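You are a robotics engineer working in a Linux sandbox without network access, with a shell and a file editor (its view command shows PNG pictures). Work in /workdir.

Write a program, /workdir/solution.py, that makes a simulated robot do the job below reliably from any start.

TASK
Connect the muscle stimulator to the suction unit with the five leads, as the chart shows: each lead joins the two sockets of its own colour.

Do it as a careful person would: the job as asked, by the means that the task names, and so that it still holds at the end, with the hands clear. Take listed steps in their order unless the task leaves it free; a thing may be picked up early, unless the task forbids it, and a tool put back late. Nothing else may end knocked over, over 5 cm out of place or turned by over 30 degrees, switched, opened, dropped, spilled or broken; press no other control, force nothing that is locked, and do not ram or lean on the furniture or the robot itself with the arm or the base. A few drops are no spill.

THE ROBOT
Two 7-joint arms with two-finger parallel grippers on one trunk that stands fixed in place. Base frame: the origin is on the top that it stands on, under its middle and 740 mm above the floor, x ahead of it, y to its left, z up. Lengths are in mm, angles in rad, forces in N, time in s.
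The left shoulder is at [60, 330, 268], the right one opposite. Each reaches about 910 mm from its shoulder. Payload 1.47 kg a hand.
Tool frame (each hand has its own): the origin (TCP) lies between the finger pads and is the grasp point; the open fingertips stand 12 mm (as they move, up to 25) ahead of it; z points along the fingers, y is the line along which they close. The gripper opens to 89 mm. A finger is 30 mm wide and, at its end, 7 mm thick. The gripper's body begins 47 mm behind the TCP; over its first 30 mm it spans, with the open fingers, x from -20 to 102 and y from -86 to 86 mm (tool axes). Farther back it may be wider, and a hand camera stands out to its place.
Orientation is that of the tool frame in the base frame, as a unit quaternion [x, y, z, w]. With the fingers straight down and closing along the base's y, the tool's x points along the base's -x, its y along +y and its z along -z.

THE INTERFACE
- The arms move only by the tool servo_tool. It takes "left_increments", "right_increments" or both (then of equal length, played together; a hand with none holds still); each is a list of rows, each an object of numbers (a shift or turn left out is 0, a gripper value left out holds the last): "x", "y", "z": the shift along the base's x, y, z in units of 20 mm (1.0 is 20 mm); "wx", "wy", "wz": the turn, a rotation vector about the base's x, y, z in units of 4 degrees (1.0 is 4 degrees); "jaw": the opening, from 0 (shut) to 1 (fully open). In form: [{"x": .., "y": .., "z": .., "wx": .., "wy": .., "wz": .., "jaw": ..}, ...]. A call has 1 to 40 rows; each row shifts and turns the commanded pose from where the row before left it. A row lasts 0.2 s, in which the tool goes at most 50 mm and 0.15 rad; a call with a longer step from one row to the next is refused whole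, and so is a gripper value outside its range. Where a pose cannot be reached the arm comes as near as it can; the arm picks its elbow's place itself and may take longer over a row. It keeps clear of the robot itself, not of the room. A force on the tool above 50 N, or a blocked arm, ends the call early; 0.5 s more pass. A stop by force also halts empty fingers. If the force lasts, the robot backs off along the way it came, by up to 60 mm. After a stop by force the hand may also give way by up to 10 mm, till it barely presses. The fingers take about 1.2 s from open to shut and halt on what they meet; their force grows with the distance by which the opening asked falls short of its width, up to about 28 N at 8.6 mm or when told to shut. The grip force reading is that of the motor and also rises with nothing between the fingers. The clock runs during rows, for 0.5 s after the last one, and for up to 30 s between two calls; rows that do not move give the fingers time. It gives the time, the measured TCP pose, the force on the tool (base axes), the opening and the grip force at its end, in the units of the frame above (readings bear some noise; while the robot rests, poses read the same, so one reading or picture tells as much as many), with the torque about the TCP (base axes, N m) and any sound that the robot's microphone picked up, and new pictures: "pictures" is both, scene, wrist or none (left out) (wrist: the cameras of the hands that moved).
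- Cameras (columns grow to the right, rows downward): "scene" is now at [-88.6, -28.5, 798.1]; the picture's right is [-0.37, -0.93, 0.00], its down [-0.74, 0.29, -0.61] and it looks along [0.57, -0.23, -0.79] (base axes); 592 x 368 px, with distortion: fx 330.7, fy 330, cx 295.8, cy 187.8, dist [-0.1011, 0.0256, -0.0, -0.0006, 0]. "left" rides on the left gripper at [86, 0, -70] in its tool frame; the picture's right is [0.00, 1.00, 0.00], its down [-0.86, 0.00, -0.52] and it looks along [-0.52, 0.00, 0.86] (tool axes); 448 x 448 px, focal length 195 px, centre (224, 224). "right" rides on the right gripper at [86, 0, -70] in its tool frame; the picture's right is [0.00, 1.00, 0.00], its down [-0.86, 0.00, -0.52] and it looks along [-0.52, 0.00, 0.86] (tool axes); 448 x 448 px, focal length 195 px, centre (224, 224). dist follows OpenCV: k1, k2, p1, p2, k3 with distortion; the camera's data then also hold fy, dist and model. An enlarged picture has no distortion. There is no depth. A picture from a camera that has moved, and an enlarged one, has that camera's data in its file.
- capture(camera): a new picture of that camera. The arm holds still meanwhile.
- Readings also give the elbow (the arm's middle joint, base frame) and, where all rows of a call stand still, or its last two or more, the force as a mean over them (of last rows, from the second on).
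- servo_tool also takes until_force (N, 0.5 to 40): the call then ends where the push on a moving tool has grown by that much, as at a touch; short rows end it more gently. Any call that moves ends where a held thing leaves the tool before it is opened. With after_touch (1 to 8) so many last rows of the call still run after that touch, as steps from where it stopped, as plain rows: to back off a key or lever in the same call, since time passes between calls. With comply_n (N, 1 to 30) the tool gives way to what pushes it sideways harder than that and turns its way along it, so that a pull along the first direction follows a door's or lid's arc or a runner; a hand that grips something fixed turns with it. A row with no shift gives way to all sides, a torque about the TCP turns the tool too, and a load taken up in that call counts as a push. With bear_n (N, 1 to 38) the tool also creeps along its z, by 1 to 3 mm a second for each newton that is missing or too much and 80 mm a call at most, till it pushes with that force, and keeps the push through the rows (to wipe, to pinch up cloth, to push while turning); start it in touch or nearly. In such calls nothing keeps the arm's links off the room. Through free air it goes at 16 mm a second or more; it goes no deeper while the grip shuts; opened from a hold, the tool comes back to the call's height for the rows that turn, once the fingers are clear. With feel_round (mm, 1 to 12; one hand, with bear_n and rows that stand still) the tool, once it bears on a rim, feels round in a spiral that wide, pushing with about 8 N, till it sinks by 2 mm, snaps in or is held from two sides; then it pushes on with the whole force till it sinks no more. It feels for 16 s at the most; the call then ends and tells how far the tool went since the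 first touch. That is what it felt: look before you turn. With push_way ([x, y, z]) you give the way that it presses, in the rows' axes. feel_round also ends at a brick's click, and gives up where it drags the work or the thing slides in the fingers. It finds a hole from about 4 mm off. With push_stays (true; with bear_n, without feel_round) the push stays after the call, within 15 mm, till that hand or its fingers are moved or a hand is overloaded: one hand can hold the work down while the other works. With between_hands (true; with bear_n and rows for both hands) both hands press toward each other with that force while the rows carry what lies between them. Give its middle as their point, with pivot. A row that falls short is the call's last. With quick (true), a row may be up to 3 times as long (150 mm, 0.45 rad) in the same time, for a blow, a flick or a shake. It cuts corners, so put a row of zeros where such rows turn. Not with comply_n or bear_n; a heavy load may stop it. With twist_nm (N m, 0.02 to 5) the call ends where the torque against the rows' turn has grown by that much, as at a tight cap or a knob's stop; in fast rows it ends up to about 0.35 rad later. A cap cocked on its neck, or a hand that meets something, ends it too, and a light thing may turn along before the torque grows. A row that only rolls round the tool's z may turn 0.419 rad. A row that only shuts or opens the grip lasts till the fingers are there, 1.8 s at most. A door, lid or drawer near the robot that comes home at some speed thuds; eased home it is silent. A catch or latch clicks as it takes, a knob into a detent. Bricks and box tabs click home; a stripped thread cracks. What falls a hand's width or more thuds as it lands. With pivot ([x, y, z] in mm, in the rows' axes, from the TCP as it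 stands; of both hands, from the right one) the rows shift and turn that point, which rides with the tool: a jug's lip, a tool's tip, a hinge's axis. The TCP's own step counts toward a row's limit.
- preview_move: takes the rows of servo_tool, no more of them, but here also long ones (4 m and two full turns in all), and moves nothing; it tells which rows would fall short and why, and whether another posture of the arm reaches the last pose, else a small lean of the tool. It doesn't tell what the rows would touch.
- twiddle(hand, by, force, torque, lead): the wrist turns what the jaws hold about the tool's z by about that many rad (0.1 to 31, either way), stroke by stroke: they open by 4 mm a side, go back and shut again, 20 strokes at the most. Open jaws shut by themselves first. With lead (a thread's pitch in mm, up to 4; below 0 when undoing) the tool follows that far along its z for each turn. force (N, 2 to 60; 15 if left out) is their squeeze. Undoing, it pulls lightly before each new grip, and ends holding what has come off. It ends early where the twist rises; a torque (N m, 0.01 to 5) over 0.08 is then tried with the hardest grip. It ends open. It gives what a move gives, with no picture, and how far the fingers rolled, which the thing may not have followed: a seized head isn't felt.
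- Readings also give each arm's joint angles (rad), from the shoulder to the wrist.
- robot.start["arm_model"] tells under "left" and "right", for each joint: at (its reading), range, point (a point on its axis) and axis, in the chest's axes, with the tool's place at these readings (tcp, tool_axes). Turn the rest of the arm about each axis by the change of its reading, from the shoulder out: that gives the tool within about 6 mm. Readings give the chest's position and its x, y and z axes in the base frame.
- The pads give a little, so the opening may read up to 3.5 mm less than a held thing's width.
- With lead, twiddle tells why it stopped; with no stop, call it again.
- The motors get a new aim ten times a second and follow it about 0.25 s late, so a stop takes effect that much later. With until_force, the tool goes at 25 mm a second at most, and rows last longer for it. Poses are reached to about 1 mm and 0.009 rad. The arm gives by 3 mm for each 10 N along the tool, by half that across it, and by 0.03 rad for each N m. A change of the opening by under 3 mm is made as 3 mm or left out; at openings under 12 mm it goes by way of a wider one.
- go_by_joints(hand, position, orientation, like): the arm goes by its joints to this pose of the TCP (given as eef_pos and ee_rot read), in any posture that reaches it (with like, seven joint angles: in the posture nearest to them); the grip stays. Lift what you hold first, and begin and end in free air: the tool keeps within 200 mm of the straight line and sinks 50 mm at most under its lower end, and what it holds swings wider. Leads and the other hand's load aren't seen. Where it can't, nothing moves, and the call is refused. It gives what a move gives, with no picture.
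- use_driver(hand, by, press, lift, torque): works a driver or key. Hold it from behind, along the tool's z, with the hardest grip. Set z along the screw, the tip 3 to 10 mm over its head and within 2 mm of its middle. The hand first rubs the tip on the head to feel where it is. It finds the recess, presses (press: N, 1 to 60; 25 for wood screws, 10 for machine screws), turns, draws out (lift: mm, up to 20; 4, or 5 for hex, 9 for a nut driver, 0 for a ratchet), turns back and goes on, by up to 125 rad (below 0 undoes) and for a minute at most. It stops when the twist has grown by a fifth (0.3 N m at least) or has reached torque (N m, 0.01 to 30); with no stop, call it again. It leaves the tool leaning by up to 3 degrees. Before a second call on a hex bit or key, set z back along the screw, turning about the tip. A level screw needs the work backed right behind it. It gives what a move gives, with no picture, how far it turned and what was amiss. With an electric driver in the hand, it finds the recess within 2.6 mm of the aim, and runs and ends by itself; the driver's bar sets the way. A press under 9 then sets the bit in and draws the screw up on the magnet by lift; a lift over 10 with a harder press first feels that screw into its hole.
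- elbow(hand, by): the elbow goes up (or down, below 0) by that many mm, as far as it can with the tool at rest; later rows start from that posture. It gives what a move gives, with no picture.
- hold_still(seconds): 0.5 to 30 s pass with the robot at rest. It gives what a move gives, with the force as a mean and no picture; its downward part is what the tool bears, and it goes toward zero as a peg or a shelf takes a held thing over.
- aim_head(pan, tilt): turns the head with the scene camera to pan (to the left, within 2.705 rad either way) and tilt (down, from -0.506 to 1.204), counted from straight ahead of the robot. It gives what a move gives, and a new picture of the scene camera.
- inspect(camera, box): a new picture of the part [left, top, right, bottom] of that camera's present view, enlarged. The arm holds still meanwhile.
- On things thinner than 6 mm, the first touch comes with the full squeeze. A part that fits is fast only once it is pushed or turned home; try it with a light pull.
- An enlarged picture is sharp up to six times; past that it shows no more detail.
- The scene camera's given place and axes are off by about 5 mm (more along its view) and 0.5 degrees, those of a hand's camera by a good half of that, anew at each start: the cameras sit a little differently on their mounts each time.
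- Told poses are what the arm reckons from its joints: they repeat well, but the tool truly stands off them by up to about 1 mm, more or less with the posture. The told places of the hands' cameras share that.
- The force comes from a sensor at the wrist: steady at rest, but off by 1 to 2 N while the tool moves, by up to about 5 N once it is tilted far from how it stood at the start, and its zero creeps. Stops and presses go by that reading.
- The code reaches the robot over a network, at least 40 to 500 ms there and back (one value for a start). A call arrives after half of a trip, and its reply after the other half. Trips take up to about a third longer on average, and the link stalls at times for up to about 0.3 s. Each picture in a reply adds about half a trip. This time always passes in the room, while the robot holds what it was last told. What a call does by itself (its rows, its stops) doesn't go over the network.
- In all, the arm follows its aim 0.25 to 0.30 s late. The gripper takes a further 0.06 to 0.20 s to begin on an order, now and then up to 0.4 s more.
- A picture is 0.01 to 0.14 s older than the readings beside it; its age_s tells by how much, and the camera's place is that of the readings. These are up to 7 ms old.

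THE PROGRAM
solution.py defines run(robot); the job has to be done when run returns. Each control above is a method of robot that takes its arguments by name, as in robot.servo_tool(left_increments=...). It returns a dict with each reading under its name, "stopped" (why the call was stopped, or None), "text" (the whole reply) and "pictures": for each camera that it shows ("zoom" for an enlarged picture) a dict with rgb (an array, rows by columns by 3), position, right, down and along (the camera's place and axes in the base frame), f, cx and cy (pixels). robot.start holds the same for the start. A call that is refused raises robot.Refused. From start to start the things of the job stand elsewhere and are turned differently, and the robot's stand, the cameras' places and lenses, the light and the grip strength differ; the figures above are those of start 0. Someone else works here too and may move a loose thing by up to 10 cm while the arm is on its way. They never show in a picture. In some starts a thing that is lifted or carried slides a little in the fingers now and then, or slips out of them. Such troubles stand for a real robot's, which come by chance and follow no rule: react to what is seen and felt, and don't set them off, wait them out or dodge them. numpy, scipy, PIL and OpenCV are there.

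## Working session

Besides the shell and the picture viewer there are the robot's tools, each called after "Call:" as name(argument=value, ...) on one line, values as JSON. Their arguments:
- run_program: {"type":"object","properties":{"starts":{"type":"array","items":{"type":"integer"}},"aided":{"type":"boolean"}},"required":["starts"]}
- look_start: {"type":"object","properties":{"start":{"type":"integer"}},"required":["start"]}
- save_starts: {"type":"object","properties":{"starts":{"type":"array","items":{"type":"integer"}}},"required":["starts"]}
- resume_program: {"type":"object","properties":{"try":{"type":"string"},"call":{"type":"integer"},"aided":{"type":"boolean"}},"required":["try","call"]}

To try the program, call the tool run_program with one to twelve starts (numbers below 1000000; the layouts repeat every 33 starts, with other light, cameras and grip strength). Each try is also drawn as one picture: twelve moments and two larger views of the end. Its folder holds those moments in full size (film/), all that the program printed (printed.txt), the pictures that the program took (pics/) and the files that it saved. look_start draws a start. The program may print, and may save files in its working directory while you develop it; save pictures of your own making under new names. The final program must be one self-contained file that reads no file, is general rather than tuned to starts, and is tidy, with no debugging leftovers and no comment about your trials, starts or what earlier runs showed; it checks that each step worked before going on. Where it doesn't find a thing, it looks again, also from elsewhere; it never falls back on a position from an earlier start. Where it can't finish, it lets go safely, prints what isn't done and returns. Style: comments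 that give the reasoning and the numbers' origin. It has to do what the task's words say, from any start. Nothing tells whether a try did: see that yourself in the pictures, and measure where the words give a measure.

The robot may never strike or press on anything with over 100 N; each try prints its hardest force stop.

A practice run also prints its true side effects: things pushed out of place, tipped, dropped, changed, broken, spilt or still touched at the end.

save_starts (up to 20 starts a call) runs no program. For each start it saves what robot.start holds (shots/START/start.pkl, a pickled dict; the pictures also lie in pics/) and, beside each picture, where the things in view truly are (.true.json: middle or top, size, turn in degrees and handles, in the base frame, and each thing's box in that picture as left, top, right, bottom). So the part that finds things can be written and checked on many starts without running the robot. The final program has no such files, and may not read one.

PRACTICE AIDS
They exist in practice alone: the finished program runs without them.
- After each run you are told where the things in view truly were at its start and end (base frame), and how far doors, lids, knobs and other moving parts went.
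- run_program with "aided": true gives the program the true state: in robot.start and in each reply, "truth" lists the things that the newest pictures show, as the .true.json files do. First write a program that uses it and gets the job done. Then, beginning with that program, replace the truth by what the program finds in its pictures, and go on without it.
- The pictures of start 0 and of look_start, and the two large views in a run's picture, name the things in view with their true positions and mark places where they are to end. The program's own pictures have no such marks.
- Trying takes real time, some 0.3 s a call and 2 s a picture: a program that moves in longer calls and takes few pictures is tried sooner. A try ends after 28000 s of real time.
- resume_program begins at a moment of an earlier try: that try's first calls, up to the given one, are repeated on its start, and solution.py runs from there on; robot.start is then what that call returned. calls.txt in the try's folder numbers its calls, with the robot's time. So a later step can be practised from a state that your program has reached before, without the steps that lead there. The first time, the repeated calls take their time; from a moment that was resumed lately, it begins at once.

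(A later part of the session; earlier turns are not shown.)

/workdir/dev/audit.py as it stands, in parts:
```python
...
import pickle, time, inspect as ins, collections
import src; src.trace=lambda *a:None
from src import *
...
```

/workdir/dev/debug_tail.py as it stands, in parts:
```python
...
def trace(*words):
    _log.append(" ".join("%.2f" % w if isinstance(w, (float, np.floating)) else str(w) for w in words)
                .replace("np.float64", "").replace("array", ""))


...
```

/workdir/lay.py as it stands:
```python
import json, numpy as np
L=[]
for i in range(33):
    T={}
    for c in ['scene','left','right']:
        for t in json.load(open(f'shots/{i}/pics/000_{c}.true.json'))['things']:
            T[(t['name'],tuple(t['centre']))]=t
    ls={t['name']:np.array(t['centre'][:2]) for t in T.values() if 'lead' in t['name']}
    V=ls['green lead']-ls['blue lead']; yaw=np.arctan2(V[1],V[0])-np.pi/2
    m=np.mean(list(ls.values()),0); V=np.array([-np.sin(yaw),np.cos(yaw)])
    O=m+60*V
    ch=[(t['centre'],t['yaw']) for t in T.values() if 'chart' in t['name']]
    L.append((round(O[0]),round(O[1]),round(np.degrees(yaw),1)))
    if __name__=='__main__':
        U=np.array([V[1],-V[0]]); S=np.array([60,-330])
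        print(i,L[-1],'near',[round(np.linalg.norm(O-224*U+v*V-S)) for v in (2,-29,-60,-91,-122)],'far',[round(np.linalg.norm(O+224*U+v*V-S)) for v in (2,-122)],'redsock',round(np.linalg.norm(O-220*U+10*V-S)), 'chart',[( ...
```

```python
        k, score = view.fit(colour, lambda k: (centre(k) + points, outward), guesses, [0.3, 0.3], [1.0])
        trace("socket", k, score)
        return centre(k), score

    def shows_plug(self, view, colour):
        """Whether the socket's colour fills the place of a plug's body, clear of the disc, in a view from above."""
        points = np.array([self.at(self.offset(colour) + side, -out, SOCKET_Z)
                           for side in range(-4, 5, 2) for out in range(9, 15)])
        return np.mean(view.sample(colour, points) > 0.6) > 0.6

    def clearance(self, points):
        """How near these points come to the case, the knobs or a plug in its socket, each taken as a box."""
        local = np.c_[(points - self.middle) @ np.array([self.along, self.inward]).T, points[:, 2]]
        half = UNIT_WIDTH / 2
        boxes = [((-half, 0, 0), (half, UNIT_DEPTH, UNIT_TOP)), ((-half, KNOBS_FROM, 0), (half, KNOBS_TO, KNOB_TOP))]
        boxes += [((self.offset(c) - BODY_R, -2 * BODY_HALF - BOOT, SOCKET_Z - BODY_R),
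                   (self.offset(c) + BODY_R, 0, SOCKET_Z + BODY_R)) for c in self.occupied]
        return min(np.maximum(low - local, local - high).max(1).min() for low, high in np.array(boxes))


def find_units(view):
    """The units in a view, the best match first.

    Any two disc-sized blobs one pitch apart suggest a row of sockets; it counts if each colour shows in it once.
    """
    blobs = []
    for colour in range(BLACK):
        mask = cv2.morphologyEx((view.maps[colour] > 0.4).astype(np.uint8), cv2.MORPH_CLOSE, np.ones((3, 3)))
        _, _, stats, middles = cv2.connectedComponentsWithStats(mask)
        spots = view.cast(middles[1:], SOCKET_Z)
        sizes = stats[1:, 2:4].max(1) / view.pixels_per_mm(spots) / (2 * DISC_R)
        blobs += [(colour, spot) for spot in spots[(sizes > 0.4) & (sizes < 1.6)]]
    pairs = [(a, b) for first, a in blobs for second, b in blobs if first != second
             and abs(np.linalg.norm(b - a) - SOCKET_PITCH) < 6 and np.cross(b - a, a - view.eye)[2] > 0]
    found = []
    for left, right in pairs:
        along = normed(right - left)
        for slot in range(4):
            middle = (left + right) / 2 + (1.5 - slot) * SOCKET_PITCH * along
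            unit = Unit([middle[0], middle[1], np.arctan2(along[1], along[0])], range(5))
            discs = np.array([unit.socket(i) + 8 * unit.circle(range(0, 360, 45)) for i in range(5)])
            shares = np.array([np.nan_to_num(view.sample(c, discs)).clip(0, 1).mean(1) for c in range(5)])
            unit.colours = shares.argmax(0).tolist()
            if len(set(unit.colours)) == 5 and shares.max(0).min() > 0.15:
                unit.place, score = unit.fit(view)
                found.append((score, unit))
    units = []
    for score, unit in sorted(found, key=lambda item: -item[0]):
        if score > Unit.GLIMPSED and unit.is_apart_from(units):
            units.append(unit)
    return units


# ------------------------------------------------------------------------------------------------- grasps and pushes

class Grip(NamedTuple):
    """How a plug sits in the hand: its centre in the tool frame, and the hand's tilt at which it lies level."""
    centre: np.ndarray
    tilt: float

    @property
    def axis(self):
        return np.array([-np.cos(self.tilt), 0, np.sin(self.tilt)])

    @property
    def up(self):
        return np.array([-np.sin(self.tilt), 0, -np.cos(self.tilt)])


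class Push(NamedTuple):
    """How a push ended: the pin's depth as the hand reckons it, the greatest force, and whether the pin met a wall."""
    depth: float
    force: float
    blocked: bool


def straddle(plug, tilt, roll, bare, opening):
    """The pose with the fingers beside a lying plug, their tips on the board and its body's first bare mm free."""
    pose = Pose(np.zeros(3), wrap(plug.heading), tilt, roll)
    axis, across, tips = level(plug.heading), pose.R[:, 1], fingertips(pose, opening)
    wanted = [BODY_HALF - bare - (tips @ axis).max(), 0, -BODY_R - tips[:, 2].min()]
    return pose.moved(plug.centre + np.linalg.solve([axis, across, UP], wanted))


def bite(pose, plug):
    """The length of the plug's body that the pads hold at its widest."""
    line = plug.centre + np.outer(np.arange(-BODY_HALF, BODY_HALF, 0.5), level(plug.heading))
    x, _, z = ((line - pose.p) @ pose.R).T
    return 0.5 * np.sum((abs(x) < FINGER_HALF) & (z < FINGER_TIP))


def grasp_leans(least_tilt, most_roll, roll_cost):
    """Pairs of tilt and roll, the most upright first. Roll costs more, as it lifts one finger off the board."""
    pairs = [(tilt * DEG, roll) for tilt in range(least_tilt, 36, 5) for roll in both_ways(most_roll, 2)]
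    return sorted(pairs, key=lambda pair: pair[0] + roll_cost * abs(pair[1]))


def places_to_try(unit, misses):
    """Offsets from the aim at which to feel for the hole. The caller adds each miss to misses, as (offset, depth)."""
    yield np.zeros(3)
    # A picture leaves the plug's place open mainly along the line of sight, which slopes at about 45 degrees: a pin
    # that touches late is as much too high. The hole takes a pin that is about half of a 2.5 mm step off.
    guess = -misses[0][1] * UP
    offsets = [z * UP for z in (2.5, -2.5, 5, -5, 7.5, -7.5)] + [side * unit.along for side in (2.5, -2.5)]
    for offset in sorted(offsets, key=lambda offset: np.linalg.norm((offset - guess) * [2.5, 2.5, 1])):
        yield offset
        tried, depths = map(np.array, zip(*misses))
        if np.ptp(depths) > 1:  # where the rounded tip went deeper than elsewhere, it was on the hole's rim
            mouth = np.average(tried, axis=0, weights=(depths - depths.min()) ** 2)
            if np.linalg.norm(tried - mouth, axis=1).min() > 0.6:
                yield mouth


# ----------------------------------------------------------------------------------------------------------- the job

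class Job:
    """What is known of the scene, and the steps of the work."""

    def __init__(self, robot):
        self.robot = robot
        self.setbacks = (Trouble, robot.Refused)
        # Both postures have the elbow up, well clear of the things on the table.
        self.right = Arm(robot, "right", (60, -330, 268), [-0.4, -0.05, 0.0, 1.6, 0.25, 1.7, 1.1])
        self.left = Arm(robot, "left", (60, 330, 268), [-0.1, -0.3, 0.0, 1.5, 0.0, 1.8, -2.3])
        self.first_pose, self.first_view = self.right.pose, View(robot.start["pictures"]["right"], np.zeros(3))
        self.camera_shift = np.zeros(3)
        self.units = []  # from left to right, for someone who faces their sockets
        self.holding = False  # whether the left hand is down at a unit
        self.failed_grasps = []  # fingertip places not to be used again for the plug at hand

    # ---- looking

    def look(self, box):
        return View(self.robot.inspect(camera="right", box=box)["pictures"]["zoom"], self.camera_shift)

    def look_at(self, point, size):
        """An enlarged view round a point, size of the camera's 448 pixels wide."""
        pose = self.right.pose
        middle = self.first_view.project(self.first_pose.at((point - pose.p) @ pose.R))
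        corner = np.clip(np.round(middle - size / 2), 0, 448 - size).astype(int)
        return self.look(np.r_[corner, corner + size].tolist())

    def calibrate(self, unit):
        """Finds how far the camera is off its told place, from where the dark fingers show against the pale unit."""
        guesses = np.mgrid[-8:9:2, -8:9:2, -14:15:2].reshape(3, -1).T  # about three times its stated error
        best = 0
        for distance in (200, 230, 170):
            self.right.go(self.right.within_reach(Pose(unit.at(0, -distance, 200), unit.heading)), jaw=JAW_FULL)
            view = self.look([99, 198, 349, 448])
            points, outward = finger_outline(self.right.pose, self.right.width)
            k, score = view.fit(BLACK, lambda k: (points - k @ view.axes, outward), guesses, [0.6, 0.6, 0.6], (2, 1))
            trace("calibrate", k, score)
            if score > best:
                shift, best = k, score
            if best > 0.85:
                break
        if best < 0.7:
            raise Trouble("the fingers are not seen well enough to line up the camera")
        self.camera_shift = shift

    def overview(self, unit, sideways):
        """A view of a unit's sockets and the board before them, from high enough to go from one unit to the other."""
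        pose = self.right.within_reach(Pose(unit.at(sideways, -60, 210), unit.heading, 5 * DEG))
        self.right.rise(200, jaw=JAW_PLUG)
        self.right.swing(pose)
        return self.look_at(unit.at(sideways, -105, BOARD_Z), 300)

    def sight_units(self, pose):
        """The units that are seen from a high pose, and at the same place from 100 mm aside.

        The second view rules out the sockets that are printed on the chart, which stand at another height.
        """
        self.right.rise(300)
        self.right.swing(self.right.within_reach(pose))
        units = find_units(self.look([74, 0, 374, 300]))  # the part of the picture above the fingers
        self.right.go(self.right.within_reach(pose.moved(100 * level(pose.heading - 120 * DEG))))
        view = self.look([44, 0, 404, 360])
        fits = [(unit, *unit.fit(view)) for unit in units]
        trace("rough", [(unit.place, place - unit.place, score) for unit, place, score in fits])
        return [unit for unit, place, score in fits
                if score > Unit.GLIMPSED and np.linalg.norm(place - unit.place) < 12]

    def survey(self):
        """Finds both units from vantage points spread over the right arm's side, and measures each from nearby."""
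        found = []
        for x, y, heading in ((430, -450, 95), (600, -480, 110), (360, -540, 80), (430, -250, 90)):
            for rough in self.sight_units(Pose(np.array([x, y, 400.0]), heading * DEG, 15 * DEG)):
                if not rough.is_apart_from(found):
                    continue
                if not self.camera_shift.any():
                    self.calibrate(rough)
                view = self.overview(rough, 0)
                found += [unit for unit in find_units(view) if unit.colours == rough.colours
                          and not unit.is_apart_from([rough]) and unit.fit(view)[1] > Unit.SEEN][:1]
                trace("unit", [(unit.place, unit.colours, unit.fit(view)[1]) for unit in found[-1:]])
                if len(found) == 2:
                    return sorted(found, key=lambda unit: unit.middle @ found[0].along)
        raise Trouble("the two socket panels were not found")

    def outward(self, unit):
        """The sign of the way along a unit that leads away from the other one."""
        return -1 if unit is self.units[0] else 1

    def read_panel(self, unit):
        """Sees anew where a unit stands and which of its sockets hold a plug, and returns that view."""
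        for attempt in range(3):
            view = self.overview(unit, 30 * self.outward(unit))
            place, score = unit.fit(view)
            trace("panel", place - unit.place, score)
            if score > Unit.SEEN:
                unit.place = place
                unit.occupied = {colour for colour in unit.colours if unit.shows_plug(view, colour)}
                trace("occupied", unit.occupied)
                return view
            moved = [other for other in find_units(view)
                     if other.colours == unit.colours and other.fit(view)[1] > Unit.SEEN]
            unit.place = (moved[0] if moved and attempt == 0 else self.survey()[self.units.index(unit)]).place
        raise Trouble("a socket panel can't be made out")

    def plugs_in(self, view, colour, middle, reach):
        """The loose plugs of a colour. What shows on the fingers, on a unit or on a plug in its socket is left out."""
        def in_plain_view(spot):
            ray = spot - view.eye
            sight = spot + np.linspace(0, 1, 30)[:, None] * ray * (KNOB_TOP - spot[2]) / ray[2]
            above_fingers = ray @ view.axes[1] < 0.09 * (ray @ view.axes[2])
            return above_fingers and all(unit.clearance(sight) > 1 for unit in self.units)

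        return find_plugs(view, colour, middle, reach, in_plain_view)

    def search(self, view, unit, colour):
        """The loose plug of a colour at this unit's end of its lead, and the view that shows it.

        If the given view doesn't, the hand looks from other places along the board.
        """
        for sideways in (None, 130, -100, -290):
            if sideways is not None:
                view = self.overview(unit, sideways * self.outward(unit))
            plugs = self.plugs_in(view, colour, view.eye, 300)
            if plugs:
                return max(plugs, key=lambda plug: self.outward(unit) * (plug.centre @ unit.along)), view
        raise Trouble(f"no loose {COLOURS[colour]} plug is seen")

    def look_closely(self, plug, unit, colour):
        """Looks at a plug again from 70 mm short of its grasp. Returns the plug, its cable and its neighbours."""
        pose = self.square_grasp(plug, unit, colour, []) or self.loose_grasp(plug, [], [])[0]
        above = pose.backed(70) if pose else self.right.within_reach(Pose(plug.centre + 125 * UP, plug.heading))
        way = [above]
        if self.right.pose.p[2] > 150:  # the hand makes its turn at 140 or higher, with the fingertips over the knobs
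            way.insert(0, self.right.within_reach(above.moved((140 - above.p[2]) * UP)))
        self.right.go(*way, jaw=JAW_PLUG)
        view = self.look_at(plug.shifted(-15).centre, 190)
        near = self.plugs_in(view, colour, plug.centre, 40)
        trace("plug", plug.centre[:2], np.degrees(plug.heading), plug.score, "near", [(p.centre[:2], np.degrees(p.heading).round(), p.score) for p in near])
        if not near:
            raise Trouble(f"the {COLOURS[colour]} plug is no longer there")
        others = [other for c in range(5) if c != colour for other in self.plugs_in(view, c, near[0].centre, 50)]
        trace("others", [((o.centre - near[0].centre) @ np.array([level(near[0].heading), level(near[0].heading + 90 * DEG)]).T).round() for o in others])
        return near[0], follow_cable(view, colour, near[0]), others

    def grip_in(self, view, colour, grip):
        """How the held plug sits in the fingers according to a view, given how it was meant to sit."""
        pose = self.right.pose
        ray = normed(pose.at(grip.centre) - view.eye) @ pose.R

        def match(k, blur=2.5):  # a shift along the line of sight hardly shows, so it is held near zero
            trial = Grip(grip.centre + k[:3], grip.tilt + k[3])
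            outline = plug_outline(pose.at(trial.centre), pose.R @ trial.axis, view.eye)
            return view.match(colour, outline, blur) - 0.01 * (k[:3] @ ray) ** 2

        slides = np.outer(np.arange(-8, 9), np.cross(ray, [0, 1, 0]))
        k = max((np.r_[slide, dip] for slide in slides for dip in both_ways(30, 6)), key=match)
        for blur in (2.5, 1.0):
            k, score = climb(lambda k: match(k, blur), k, blur * np.array([1, 0.3, 1, 0.05]))
        # Between the pads of an upright hand a level plug reads as dipping by 3.6 degrees; tilt takes that away.
        slide, dip = k[:3], k[3] - np.interp(grip.tilt, [0, 20 * DEG], [3.6 * DEG, 0])
        trace("in hand", slide, np.degrees(dip), score)
        if not self.has_plug() or score < 0.3 or np.linalg.norm(slide) > BODY_R or abs(dip) > 30 * DEG:
            raise Trouble(f"the {COLOURS[colour]} plug has slipped in the fingers")
        # Within three times this fit's scatter (7 degrees, 1.8 mm) the board that the plug lay on is the better gauge.
        if abs(dip) < 7 * DEG:
            return Grip(grip.centre + slide * (1 if np.linalg.norm(slide[::2]) > 1.8 else [0, 1, 0]), grip.tilt)
        # A plug that lay aslant had one end on the board, which fixes its place along the line of sight.
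        slide += ray * (BODY_HALF * np.sin(abs(dip)) - slide @ grip.up) / (ray @ grip.up)
        seen = Grip(grip.centre + slide, grip.tilt + dip)
        # The hand levels it as far as there is room, and otherwise aims the pin's tip; the socket does the rest.
        held = seen._replace(tilt=np.clip(seen.tilt, 0, 35 * DEG))
        return held._replace(centre=seen.centre + (BODY_HALF + PIN) * (seen.axis - held.axis))

    # ---- planning

    def fits(self, *poses, margin=2.0, opening=JAW_PLUG):
        """Whether the right hand reaches all these poses and keeps clear of the units there."""
        hand = gripper_points(opening)
        return all(self.right.reaches(pose) for pose in poses) and all(
            unit.clearance(pose.at(hand)) > margin for pose in poses for unit in self.units)

    def can_grasp(self, pose, opening, others):
        hand = pose.at(gripper_points(opening))
        return (all(np.linalg.norm(pose.at([0, 0, FINGER_TIP]) - tip) > 6 for tip in self.failed_grasps)
                and all(other.clearance(hand) > 0.3 for other in others)
                and self.fits(pose, pose.moved(20 * UP), pose.backed(70), margin=1.2, opening=opening))

    def seat_pose(self, unit, socket, grip):
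        """The pose that puts a plug, so held, fully into the socket, with room to come and go; or None."""
        for roll in both_ways(35, 5):
            pose = Pose(np.zeros(3), unit.heading, grip.tilt, roll)
            pose = pose.placing(grip.centre, socket - BODY_HALF * unit.inward)
            if self.fits(pose, pose.moved(-35 * unit.inward), pose.backed(45), margin=0.0):
                return pose
        return None

    def pose_at_socket(self, unit, socket, distance):
        """The pose with the pads' leading edges on either side of a socket's axis, at that distance from the front."""
        for tilt in np.arange(0, 36, 5) * DEG:
            edge = Grip(np.array([-FINGER_HALF, 0, FINGER_TIP - 10]), tilt)
            pose = self.seat_pose(unit, socket, Grip(edge.centre + (distance - BODY_HALF) * edge.axis, tilt))
            if pose:
                return pose
        raise Trouble("a plug can't be reached in its socket")

    def square_grasp(self, plug, unit, colour, others):
        """A grasp with which the plug can be plugged in, holding at least a third of its body; or None."""
        for tilt, roll in grasp_leans(0, 10, roll_cost=2):
            for bare in (4, 11) if tilt < 12 * DEG else (3,):  # a tilted pad bites with its leading corner only
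                pose = straddle(plug, tilt, roll, bare, JAW_PLUG)
                grip = Grip((plug.centre - pose.p) @ pose.R, tilt)
                if (bite(pose, plug) > 9 and self.can_grasp(pose, JAW_PLUG, others)
                        and self.fits(pose.moved((CARRY_Z - plug.centre[2]) * UP))
                        and self.seat_pose(unit, unit.socket(colour), grip)):
                    return pose
        return None

    def loose_grasp(self, plug, cable, others):
        """A pose and an opening that are good enough to shift the plug, or two Nones.

        Best is its body with little roll, next its cable, last its body with the hand leaning far over.
        """
        body = [plug.shifted(forward) for forward in (0, 10, -10)]
        choices = [(place, JAW_PLUG, others, 0, 10) for place in body]
        choices += [(piece, JAW_CABLE, others + [plug], 15, 8) for piece in cable[1:]]
        choices += [(place, JAW_PLUG, others, 0, 26) for place in body]
        for place, opening, obstacles, least_tilt, most_roll in choices:
            for tilt, roll in grasp_leans(least_tilt, most_roll, roll_cost=6):
                pose = straddle(place, tilt, roll, -8, opening)
                if self.can_grasp(pose, opening, obstacles):
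                    return pose, opening
        return None, None

    def free_spot(self, view, plug, colour):
        """A spot on the board to shift a plug to: the gripper's half width off the unit, and clear of other leads."""
        unit = min(self.units, key=lambda unit: unit.clearance(plug.centre[None]))
        ahead, aside = (k.ravel() for k in np.meshgrid(np.arange(-28, 27, 2.0), np.arange(-32, 33, 2.0)))
        patch = np.outer(ahead, level(plug.heading)) + np.outer(aside, level(plug.heading + 90 * DEG))
        weights = np.interp(abs(aside), [18, 33], [1, 0])  # the pads come down within 18 mm of the plug's axis

        def cost(spot):
            samples = [np.nan_to_num(view.sample(c, spot + patch), nan=1) for c in range(5) if c != colour]
            taken = sum(sample > 0.5 + min(np.median(sample), 0.4) for sample in samples)  # even shade is no lead
            # Short shifts are best, above all along the lead, which they drag or kink; under 20 mm nothing is gained.
            shift = spot - plug.centre
            return (np.average(taken, weights=weights) + 1e-3 * np.linalg.norm(shift) + 2e-3 * abs(shift @ unit.along)
                    + (np.linalg.norm(shift) < 20))

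        return min((unit.at(self.outward(unit) * out, -distance, plug.centre[2])
                    for out in range(50, 106, 7) for distance in range(66, 150, 4)), key=cost)

    def route(self, grip, unit, colour):
        """The way of a plug that was just pinched: up, out to where the hand can turn to face the unit, along it,
        and in to 35 mm short of its seat. A tilted hand ends a little lower, so that the socket shows over the plug."""
        start, seat = self.right.pose, self.seat_pose(unit, unit.socket(colour), grip)
        if seat is None:
            raise Trouble(f"the {COLOURS[colour]} socket is out of reach")
        centre, goal = start.at(grip.centre), unit.offset(colour)
        right, depth = (centre - unit.middle) @ unit.along, (centre - unit.middle) @ unit.inward

        def facing(right, depth):
            pose = Pose(np.zeros(3), unit.heading, grip.tilt).placing(grip.centre, unit.at(right, depth, CARRY_Z))
            return self.right.within_reach(pose)

        return [start.moved((CARRY_Z - centre[2]) * UP),
                facing(right + np.clip(goal - right, -40, 40), min(depth, -85)),
                facing(goal, -90),
                seat.moved(-35 * unit.inward).backed(-30 * grip.tilt)]

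    # ---- the left hand

    def hold(self, unit, colour):
        """Presses a unit down with the shut left fingers: behind its knobs and, as far as the arm reaches, in line
        with the socket, so that the push doesn't turn it. The hand leans back by 20 degrees, away from the other."""
        def touching(short, tilt):
            pose = Pose(np.zeros(3), unit.place[2], tilt, -20 * DEG)
            pose = pose.placing((0, 0, FINGER_TIP), unit.at(unit.offset(colour) - short, KNOBS_TO + 14, UNIT_TOP))
            return pose.moved((UNIT_TOP - fingertips(pose, 0)[:, 2].min()) * UP)

        poses = (touching(short, tilt * DEG) for short in range(0, 90, 10) for tilt in range(0, 25, 2))
        pose = next(filter(self.left.reaches, poses), None)
        if pose is None:
            raise Trouble("the left hand can't reach the unit")
        trace("hold", pose.p, np.degrees(pose[1:]))
        self.holding = True
        self.left.go(pose.backed(220), pose.backed(12), jaw=0)  # at 220 mm back the fingers pass over the chart
        if self.left.move(pose.backed(-8), step=1.0, until_force=5) or abs(self.left.pose.p[2] - pose.p[2]) > 6:
            raise Trouble("the left hand does not meet the unit's top")
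        trace("touch", self.left.pose.p - pose.p)
        self.left.play([{}] * 8, bear_n=HOLD_FORCE, push_way=[0, 0, -1], push_stays=True)
        trace("held", self.left.force, self.left.pose.p - pose.p, np.array(self.left.reply["left_joint angles"]))

    def lift_left(self):
        if self.holding:
            self.holding = False
            self.left.move(self.left.pose.backed(220))

    # ---- the right hand

    def has_plug(self):
        return -3.5 < self.right.width - 2 * BODY_R < 3  # the pads give by up to 3.5 mm

    def pinch(self, pose, opening, square):
        """Lowers the fingers to a grasp and shuts them. A square grasp stops just short of the board, so that the
        hand stays unstrained; a loose one feels for the board, as it needs all the depth that it can get."""
        trace("grasp", np.degrees(pose[1:]), opening, square)
        self.failed_grasps.append(pose.at([0, 0, FINGER_TIP]))
        self.right.go(pose.moved((2 * BODY_R + 5) * UP), tolerance=1.2, jaw=opening)
        self.right.move(pose.moved((0.8 if square else -2) * UP), step=2.5, until_force=6)
        trace("down", self.right.pose.p - pose.p, self.right.force)
        # Upright pads still reach below a plug's middle when they stand on a cable; tilted ones don't.
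        if self.right.pose.p[2] - pose.p[2] > (4.5 if pose.tilt < 12 * DEG else 3):
            raise Trouble("the fingers met something on the way down")
        if not square:  # the upper finger of a rolled hand sinks as it shuts
            self.right.move(self.right.pose.moved(-3 * abs(pose.roll) * UP), jaw=0)
        self.right.grip(0)
        trace("shut", self.right.width, self.right.reply["right_grip_force"], self.right.force)
        if not (self.has_plug() if opening == JAW_PLUG else 1 < self.right.width < 10):
            raise Trouble("the fingers did not shut on the lead")
        self.failed_grasps.clear()

    def lift(self, pose):
        """Lifts what is pinched, and goes on gently if the hand is stopped as it leaves the board."""
        if not self.right.move(pose, step=15):
            self.right.go(pose, step=5, until_force=15)

    def release(self):
        """Opens the right hand just enough to clear a plug, and takes both hands away."""
        self.right.grip(JAW_PLUG + 2)
        self.right.move(self.right.pose.backed(50))
        self.lift_left()

    def shift_aside(self, view, plug, colour, cable, others):
        """Lifts a hemmed-in plug over its neighbours and lays it down with room round it; returns its new place.

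        It stops early where the lead comes taut.
        """
        pose, opening = self.loose_grasp(plug, cable, others)
        if pose is None:
            self.failed_grasps.clear()
            raise Trouble(f"the {COLOURS[colour]} plug lies where the fingers can't get at it")
        shift = self.free_spot(view, plug, colour) - plug.centre
        trace("aside", shift)
        self.pinch(pose, opening, square=False)
        lifted = self.right.pose.moved(26 * UP)
        self.lift(lifted)
        self.right.move(self.right.within_reach(lifted.moved(shift)), step=8, until_force=6)
        self.right.move(self.right.pose.moved(-24 * UP), step=5, until_force=6)
        moved = (self.right.pose.p - lifted.p) * [1, 1, 0]
        self.release()
        return plug._replace(centre=plug.centre + moved)

    def make_way(self, view, unit, colour):
        """Finds the plug for a socket and, where need be, shifts it till it can be taken squarely.

        Returns the plug and that grasp.
        """
        plug, view = self.search(view, unit, colour)
        for _ in range(3):
            plug, cable, others = self.look_closely(plug, unit, colour)
            pose = self.square_grasp(plug, unit, colour, others)
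            if pose:
                return plug, pose
            plug = self.shift_aside(view, plug, colour, cable, others)
        raise Trouble(f"the {COLOURS[colour]} plug can't be taken squarely")

    def push(self, seat, probing):
        """Pushes toward the seat pose till the plug snaps, and eases off. If probing, it also ends at a wall.

        Under load the arm gives by many mm, and sideways too. So it goes in steps of a few N, each of which brings
        the measured pose back onto the socket's axis.
        """
        arm = self.right
        start, zero = arm.pose, arm.force
        way = np.r_[level(seat.heading), 0, 0, 0]
        ordered, drift, felt = np.zeros(6), np.zeros(6), []
        for _ in range(25):
            error, load = between(arm.pose, seat), np.r_[arm.force - zero, 0, 0, 0]
            force, depth = -load @ way, PIN - error @ way
            trace("   press", force, depth, *(k[:3] @ np.array([level(seat.heading - 90 * DEG), UP]).T for k in (error, load)), ordered @ way)
            if force > 2:  # above the sensor's error
                felt.append((force, depth))
            # In the hole the force grows over some 5 mm; against the panel it grows on the spot.
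            at_front = probing and (not felt or depth - felt[0][1] < 0.6)
            blocked = at_front and force > 11 and force - felt[0][0] > 4
            if arm.snapped or blocked or force > PUSH_LIMIT or depth > PIN + 4:
                break
            # mm of command for each N: what the arm has given so far, and a little for the plug's own travel.
            give = (ordered - between(start, arm.pose)) @ way / force + 0.15 if force > 3 else 0.6
            newtons = 3.5 if at_front and depth > -2 else 5
            error += 0.1 * load  # yield a little to a socket that steers the pin
            error -= (error @ way) * way
            drift += 0.4 * error  # the sideways give that the next step will bring again
            order = error + drift + np.clip(newtons * give, 1, 5) * way
            if not arm.play([row(order), {}]):
                return Push(depth, PUSH_LIMIT, False)
            ordered += order
        arm.play(3 * [row((between(start, arm.pose) - ordered) / 3)] + [{}])
        trace("push", arm.snapped, depth, force, arm.force - zero)
        return Push(depth, max(felt, default=[0])[0], blocked)

    def insert(self, grip, unit, colour):
        """Lines the held plug up with its socket and pushes it in, as far as the pinch bears. Returns the socket."""
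        self.hold(unit, colour)
        view = self.look_at(unit.socket(colour) - 18 * unit.inward, 130)
        grip = self.grip_in(view, colour, grip)
        socket, score = unit.socket_in(view, colour)
        seat = self.seat_pose(unit, socket, grip)
        if score < 0.4 or seat is None:
            raise Trouble(f"the {COLOURS[colour]} plug can't be lined up with its socket")
        trace("seat", np.degrees(seat[1:]))
        misses = []
        for offset in places_to_try(unit, misses):
            aim = seat.moved(offset)
            self.right.go(aim.moved(-(PIN + 6) * unit.inward), tolerance=1.0)
            pushed = self.push(aim, probing=True)
            if self.right.snapped or (pushed.force > FIRM_PUSH and not pushed.blocked):
                return socket
            self.right.move(self.right.pose.moved(-(pushed.depth + 6) * unit.inward))
            if not pushed.blocked:
                break
            misses.append((offset, pushed.depth))
            trace("missed", offset)
        raise Trouble(f"the {COLOURS[colour]} plug's pin missed the hole")

    def bring(self, view, unit, colour):
        """Takes the plug for a socket there and inserts it; if that fails, it is laid back. Returns the socket."""
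        plug, pose = self.make_way(view, unit, colour)
        self.pinch(pose, JAW_PLUG, square=True)
        taken = self.right.pose
        grip = Grip((plug.centre - taken.p) @ taken.R * [1, 0, 1], taken.tilt)  # the jaws have centred it
        route = self.route(grip, unit, colour)
        try:
            self.lift(route[0])
            self.right.go(*route[1:], step=25)
            return self.insert(grip, unit, colour)
        except self.setbacks:
            if self.has_plug():
                reached = np.argmin([np.linalg.norm(self.right.pose.p - waypoint.p) for waypoint in route])
                self.right.move(*route[reached::-1], step=25)
                self.right.move(taken, step=4, until_force=4)
            raise

    def retake(self, unit, colour):
        """Grips a plug that sits in its socket without having snapped, which straightens it. Returns the socket."""
        self.hold(unit, colour)
        pose = self.pose_at_socket(unit, unit.socket(colour), 10)
        self.right.go(pose.moved(60 * UP), pose.moved(30 * UP), jaw=34)  # as wide as the plugs next to it allow
        self.right.go(pose, step=4, until_force=8)
        self.right.grip(0)
        return unit.socket(colour)

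    def press_home(self, unit, socket):
        """Pushes a plug that is too stiff for the pinch from behind, with the fingers nearly shut round its cable.

        Pushing a little higher and lower frees one that has cocked.
        """
        seat = self.pose_at_socket(unit, socket, 2 * BODY_HALF)
        self.right.grip(JAW_PLUG)
        self.right.go(self.right.pose.moved(-25 * unit.inward), seat.moved(-PIN * unit.inward), step=10, tolerance=1.5)
        self.right.grip(2 * CABLE_R + 2)
        trace("behind", self.look_at(socket - 18 * unit.inward, 130) and self.right.width, np.degrees(seat[1:]))
        for higher in (0, 3, -3):
            if self.right.snapped or self.push(seat.moved(higher * UP), probing=False).force < FIRM_PUSH:
                return

    # ---- the whole

    def plug_in(self, unit, colour):
        view = self.read_panel(unit)
        if unit.is_home(colour):
            return
        self.right.snapped = False
        socket = self.retake(unit, colour) if colour in unit.occupied else self.bring(view, unit, colour)
        unit.snapped.discard(colour)
        if not self.right.snapped:
            self.press_home(unit, socket)
        if not self.right.snapped:
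            raise Trouble(f"the {COLOURS[colour]} plug did not snap home")
        unit.snapped.add(colour)
        unit.occupied.add(colour)
        self.release()

    def lay_out(self, unit, colour):
        self.make_way(self.read_panel(unit), unit, colour)

    def plan(self):
        """The steps, as (method, unit, colour).

        The lead that lies farthest from the units goes first, which clears the board for those close to them; these
        are shifted out while both their ends are still free. The two outermost sockets come last, as their plugs
        would overhang the loose ones.
        """
        first, second = self.units
        view = self.read_panel(first)
        distances = {colour: min(((first.middle - plug.centre) @ first.inward
                                  for plug in self.plugs_in(view, colour, view.eye, 300)), default=0)
                     for colour in first.colours}
        trace("lanes", distances)
        outermost = [(second, second.colours[-1]), (first, first.colours[0])]
        steps = []
        for colour in sorted(distances, key=distances.get, reverse=True):
            if distances[colour] < 50:  # too close for the gripper's body
                steps.append((self.lay_out, second, colour))
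            steps += [(self.plug_in, unit, colour) for unit in self.units if (unit, colour) not in outermost]
        return steps + [(self.plug_in, unit, colour) for unit, colour in outermost]

    def attempt(self, step, unit, colour):
        """Does a step, beginning anew with a fresh look up to three times if it doesn't work out."""
        self.failed_grasps.clear()
        for _ in range(4):
            trace("==", step.__name__, self.units.index(unit), COLOURS[colour], self.right.reply["t"])
            try:
                step(unit, colour)
                return
            except self.setbacks as trouble:
                print(f"Setback: {trouble}.")
                self.release()
                self.right.rise(140)

    def wire(self):
        """Does all steps, checks both panels, and comes back up to twice to the sockets whose plug is not home."""
        self.left.rise(400)
        self.left.swing(Pose(np.array([400.0, 300, 400]), 45 * DEG))  # waiting, high up on its own side
        self.units = self.survey()
        steps = self.plan()
        plugs = [(step, unit, colour) for step, unit, colour in steps if step == self.plug_in]
        for _ in range(3):
            for step in steps:
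                self.attempt(*step)
            for unit in self.units[::-1]:
                self.read_panel(unit)
            steps = [(step, unit, colour) for step, unit, colour in plugs if not unit.is_home(colour)]
            if not steps:
                return

    def withdraw(self):
        self.lift_left()
        self.right.rise(200)

    def report(self):
        missing = [f"{COLOURS[colour]} at the {side} unit" for side, unit in zip(("left", "right"), self.units)
                   for colour in unit.colours if not unit.is_home(colour)]
        if missing or not self.units:
            print("Not plugged in:", ", ".join(missing) or "all five leads")
        else:
            print("All ten plugs are home.")


def run(robot):
    job = Job(robot)
    try:
        job.wire()
    except job.setbacks as trouble:
        print(f"Stopping: {trouble}.")
    job.withdraw()
    job.report()
```

```text
Existing file was successfully overwritten at /workdir/src.py
```

```bash
cd /workdir && cat > final.sh <<'E'
#!/bin/sh
cd /workdir && grep -v '^ *trace(' src.py > solution.py && python3 -c "import solution" && awk 'length>120{print FILENAME": "FNR" long"}' solution.py; grep -c trace solution.py; wc -l solution.py
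E
chmod +x final.sh; ./final.sh; python3 -m pyflakes solution.py 2>&1 | head; sed -i 's/^import src$/import src; src.trace=lambda *a:None/; s/def regard(s,/def grip_in(s,/; s/side_of/outward/g' dev/audit.py; python3 dev/audit.py 2 6 14 19 29 | cut -c1-400
```

```text
0
1128 solution.py
python3.13: No module named pyflakes
2 (436, -321, np.float64(-7.4)) fG hold l x2 623..630; fG lift_left l x4 622..630; nR bring r x2 171..172
6 (527, -270, np.float64(14.4)) lay look_closely r x6 622..626; lay release r x2 622..622; nG overview r x4 623..630; nR overview r x4 623..630
14 (418, -306, np.float64(-9.2)) fG hold l x2 622..630; fG lift_left l x3 628..630; fK hold l x10 622..623; nR grip HIT x2 0..0
19 (411, -213, np.float64(1.4)) nB bring r x2 171..171; nY bring r x4 167..170; nR bring r x3 168..172; nR grip HIT x2 0..0
29 (583, -293, np.float64(35.2)) fB look_closely r x10 623..630; fB bring r x13 624..630; fR look_closely r x6 623..626; lay look_closely r x17 626..630; nG overview r x2 629..629; fK overview r x2 624..624
```

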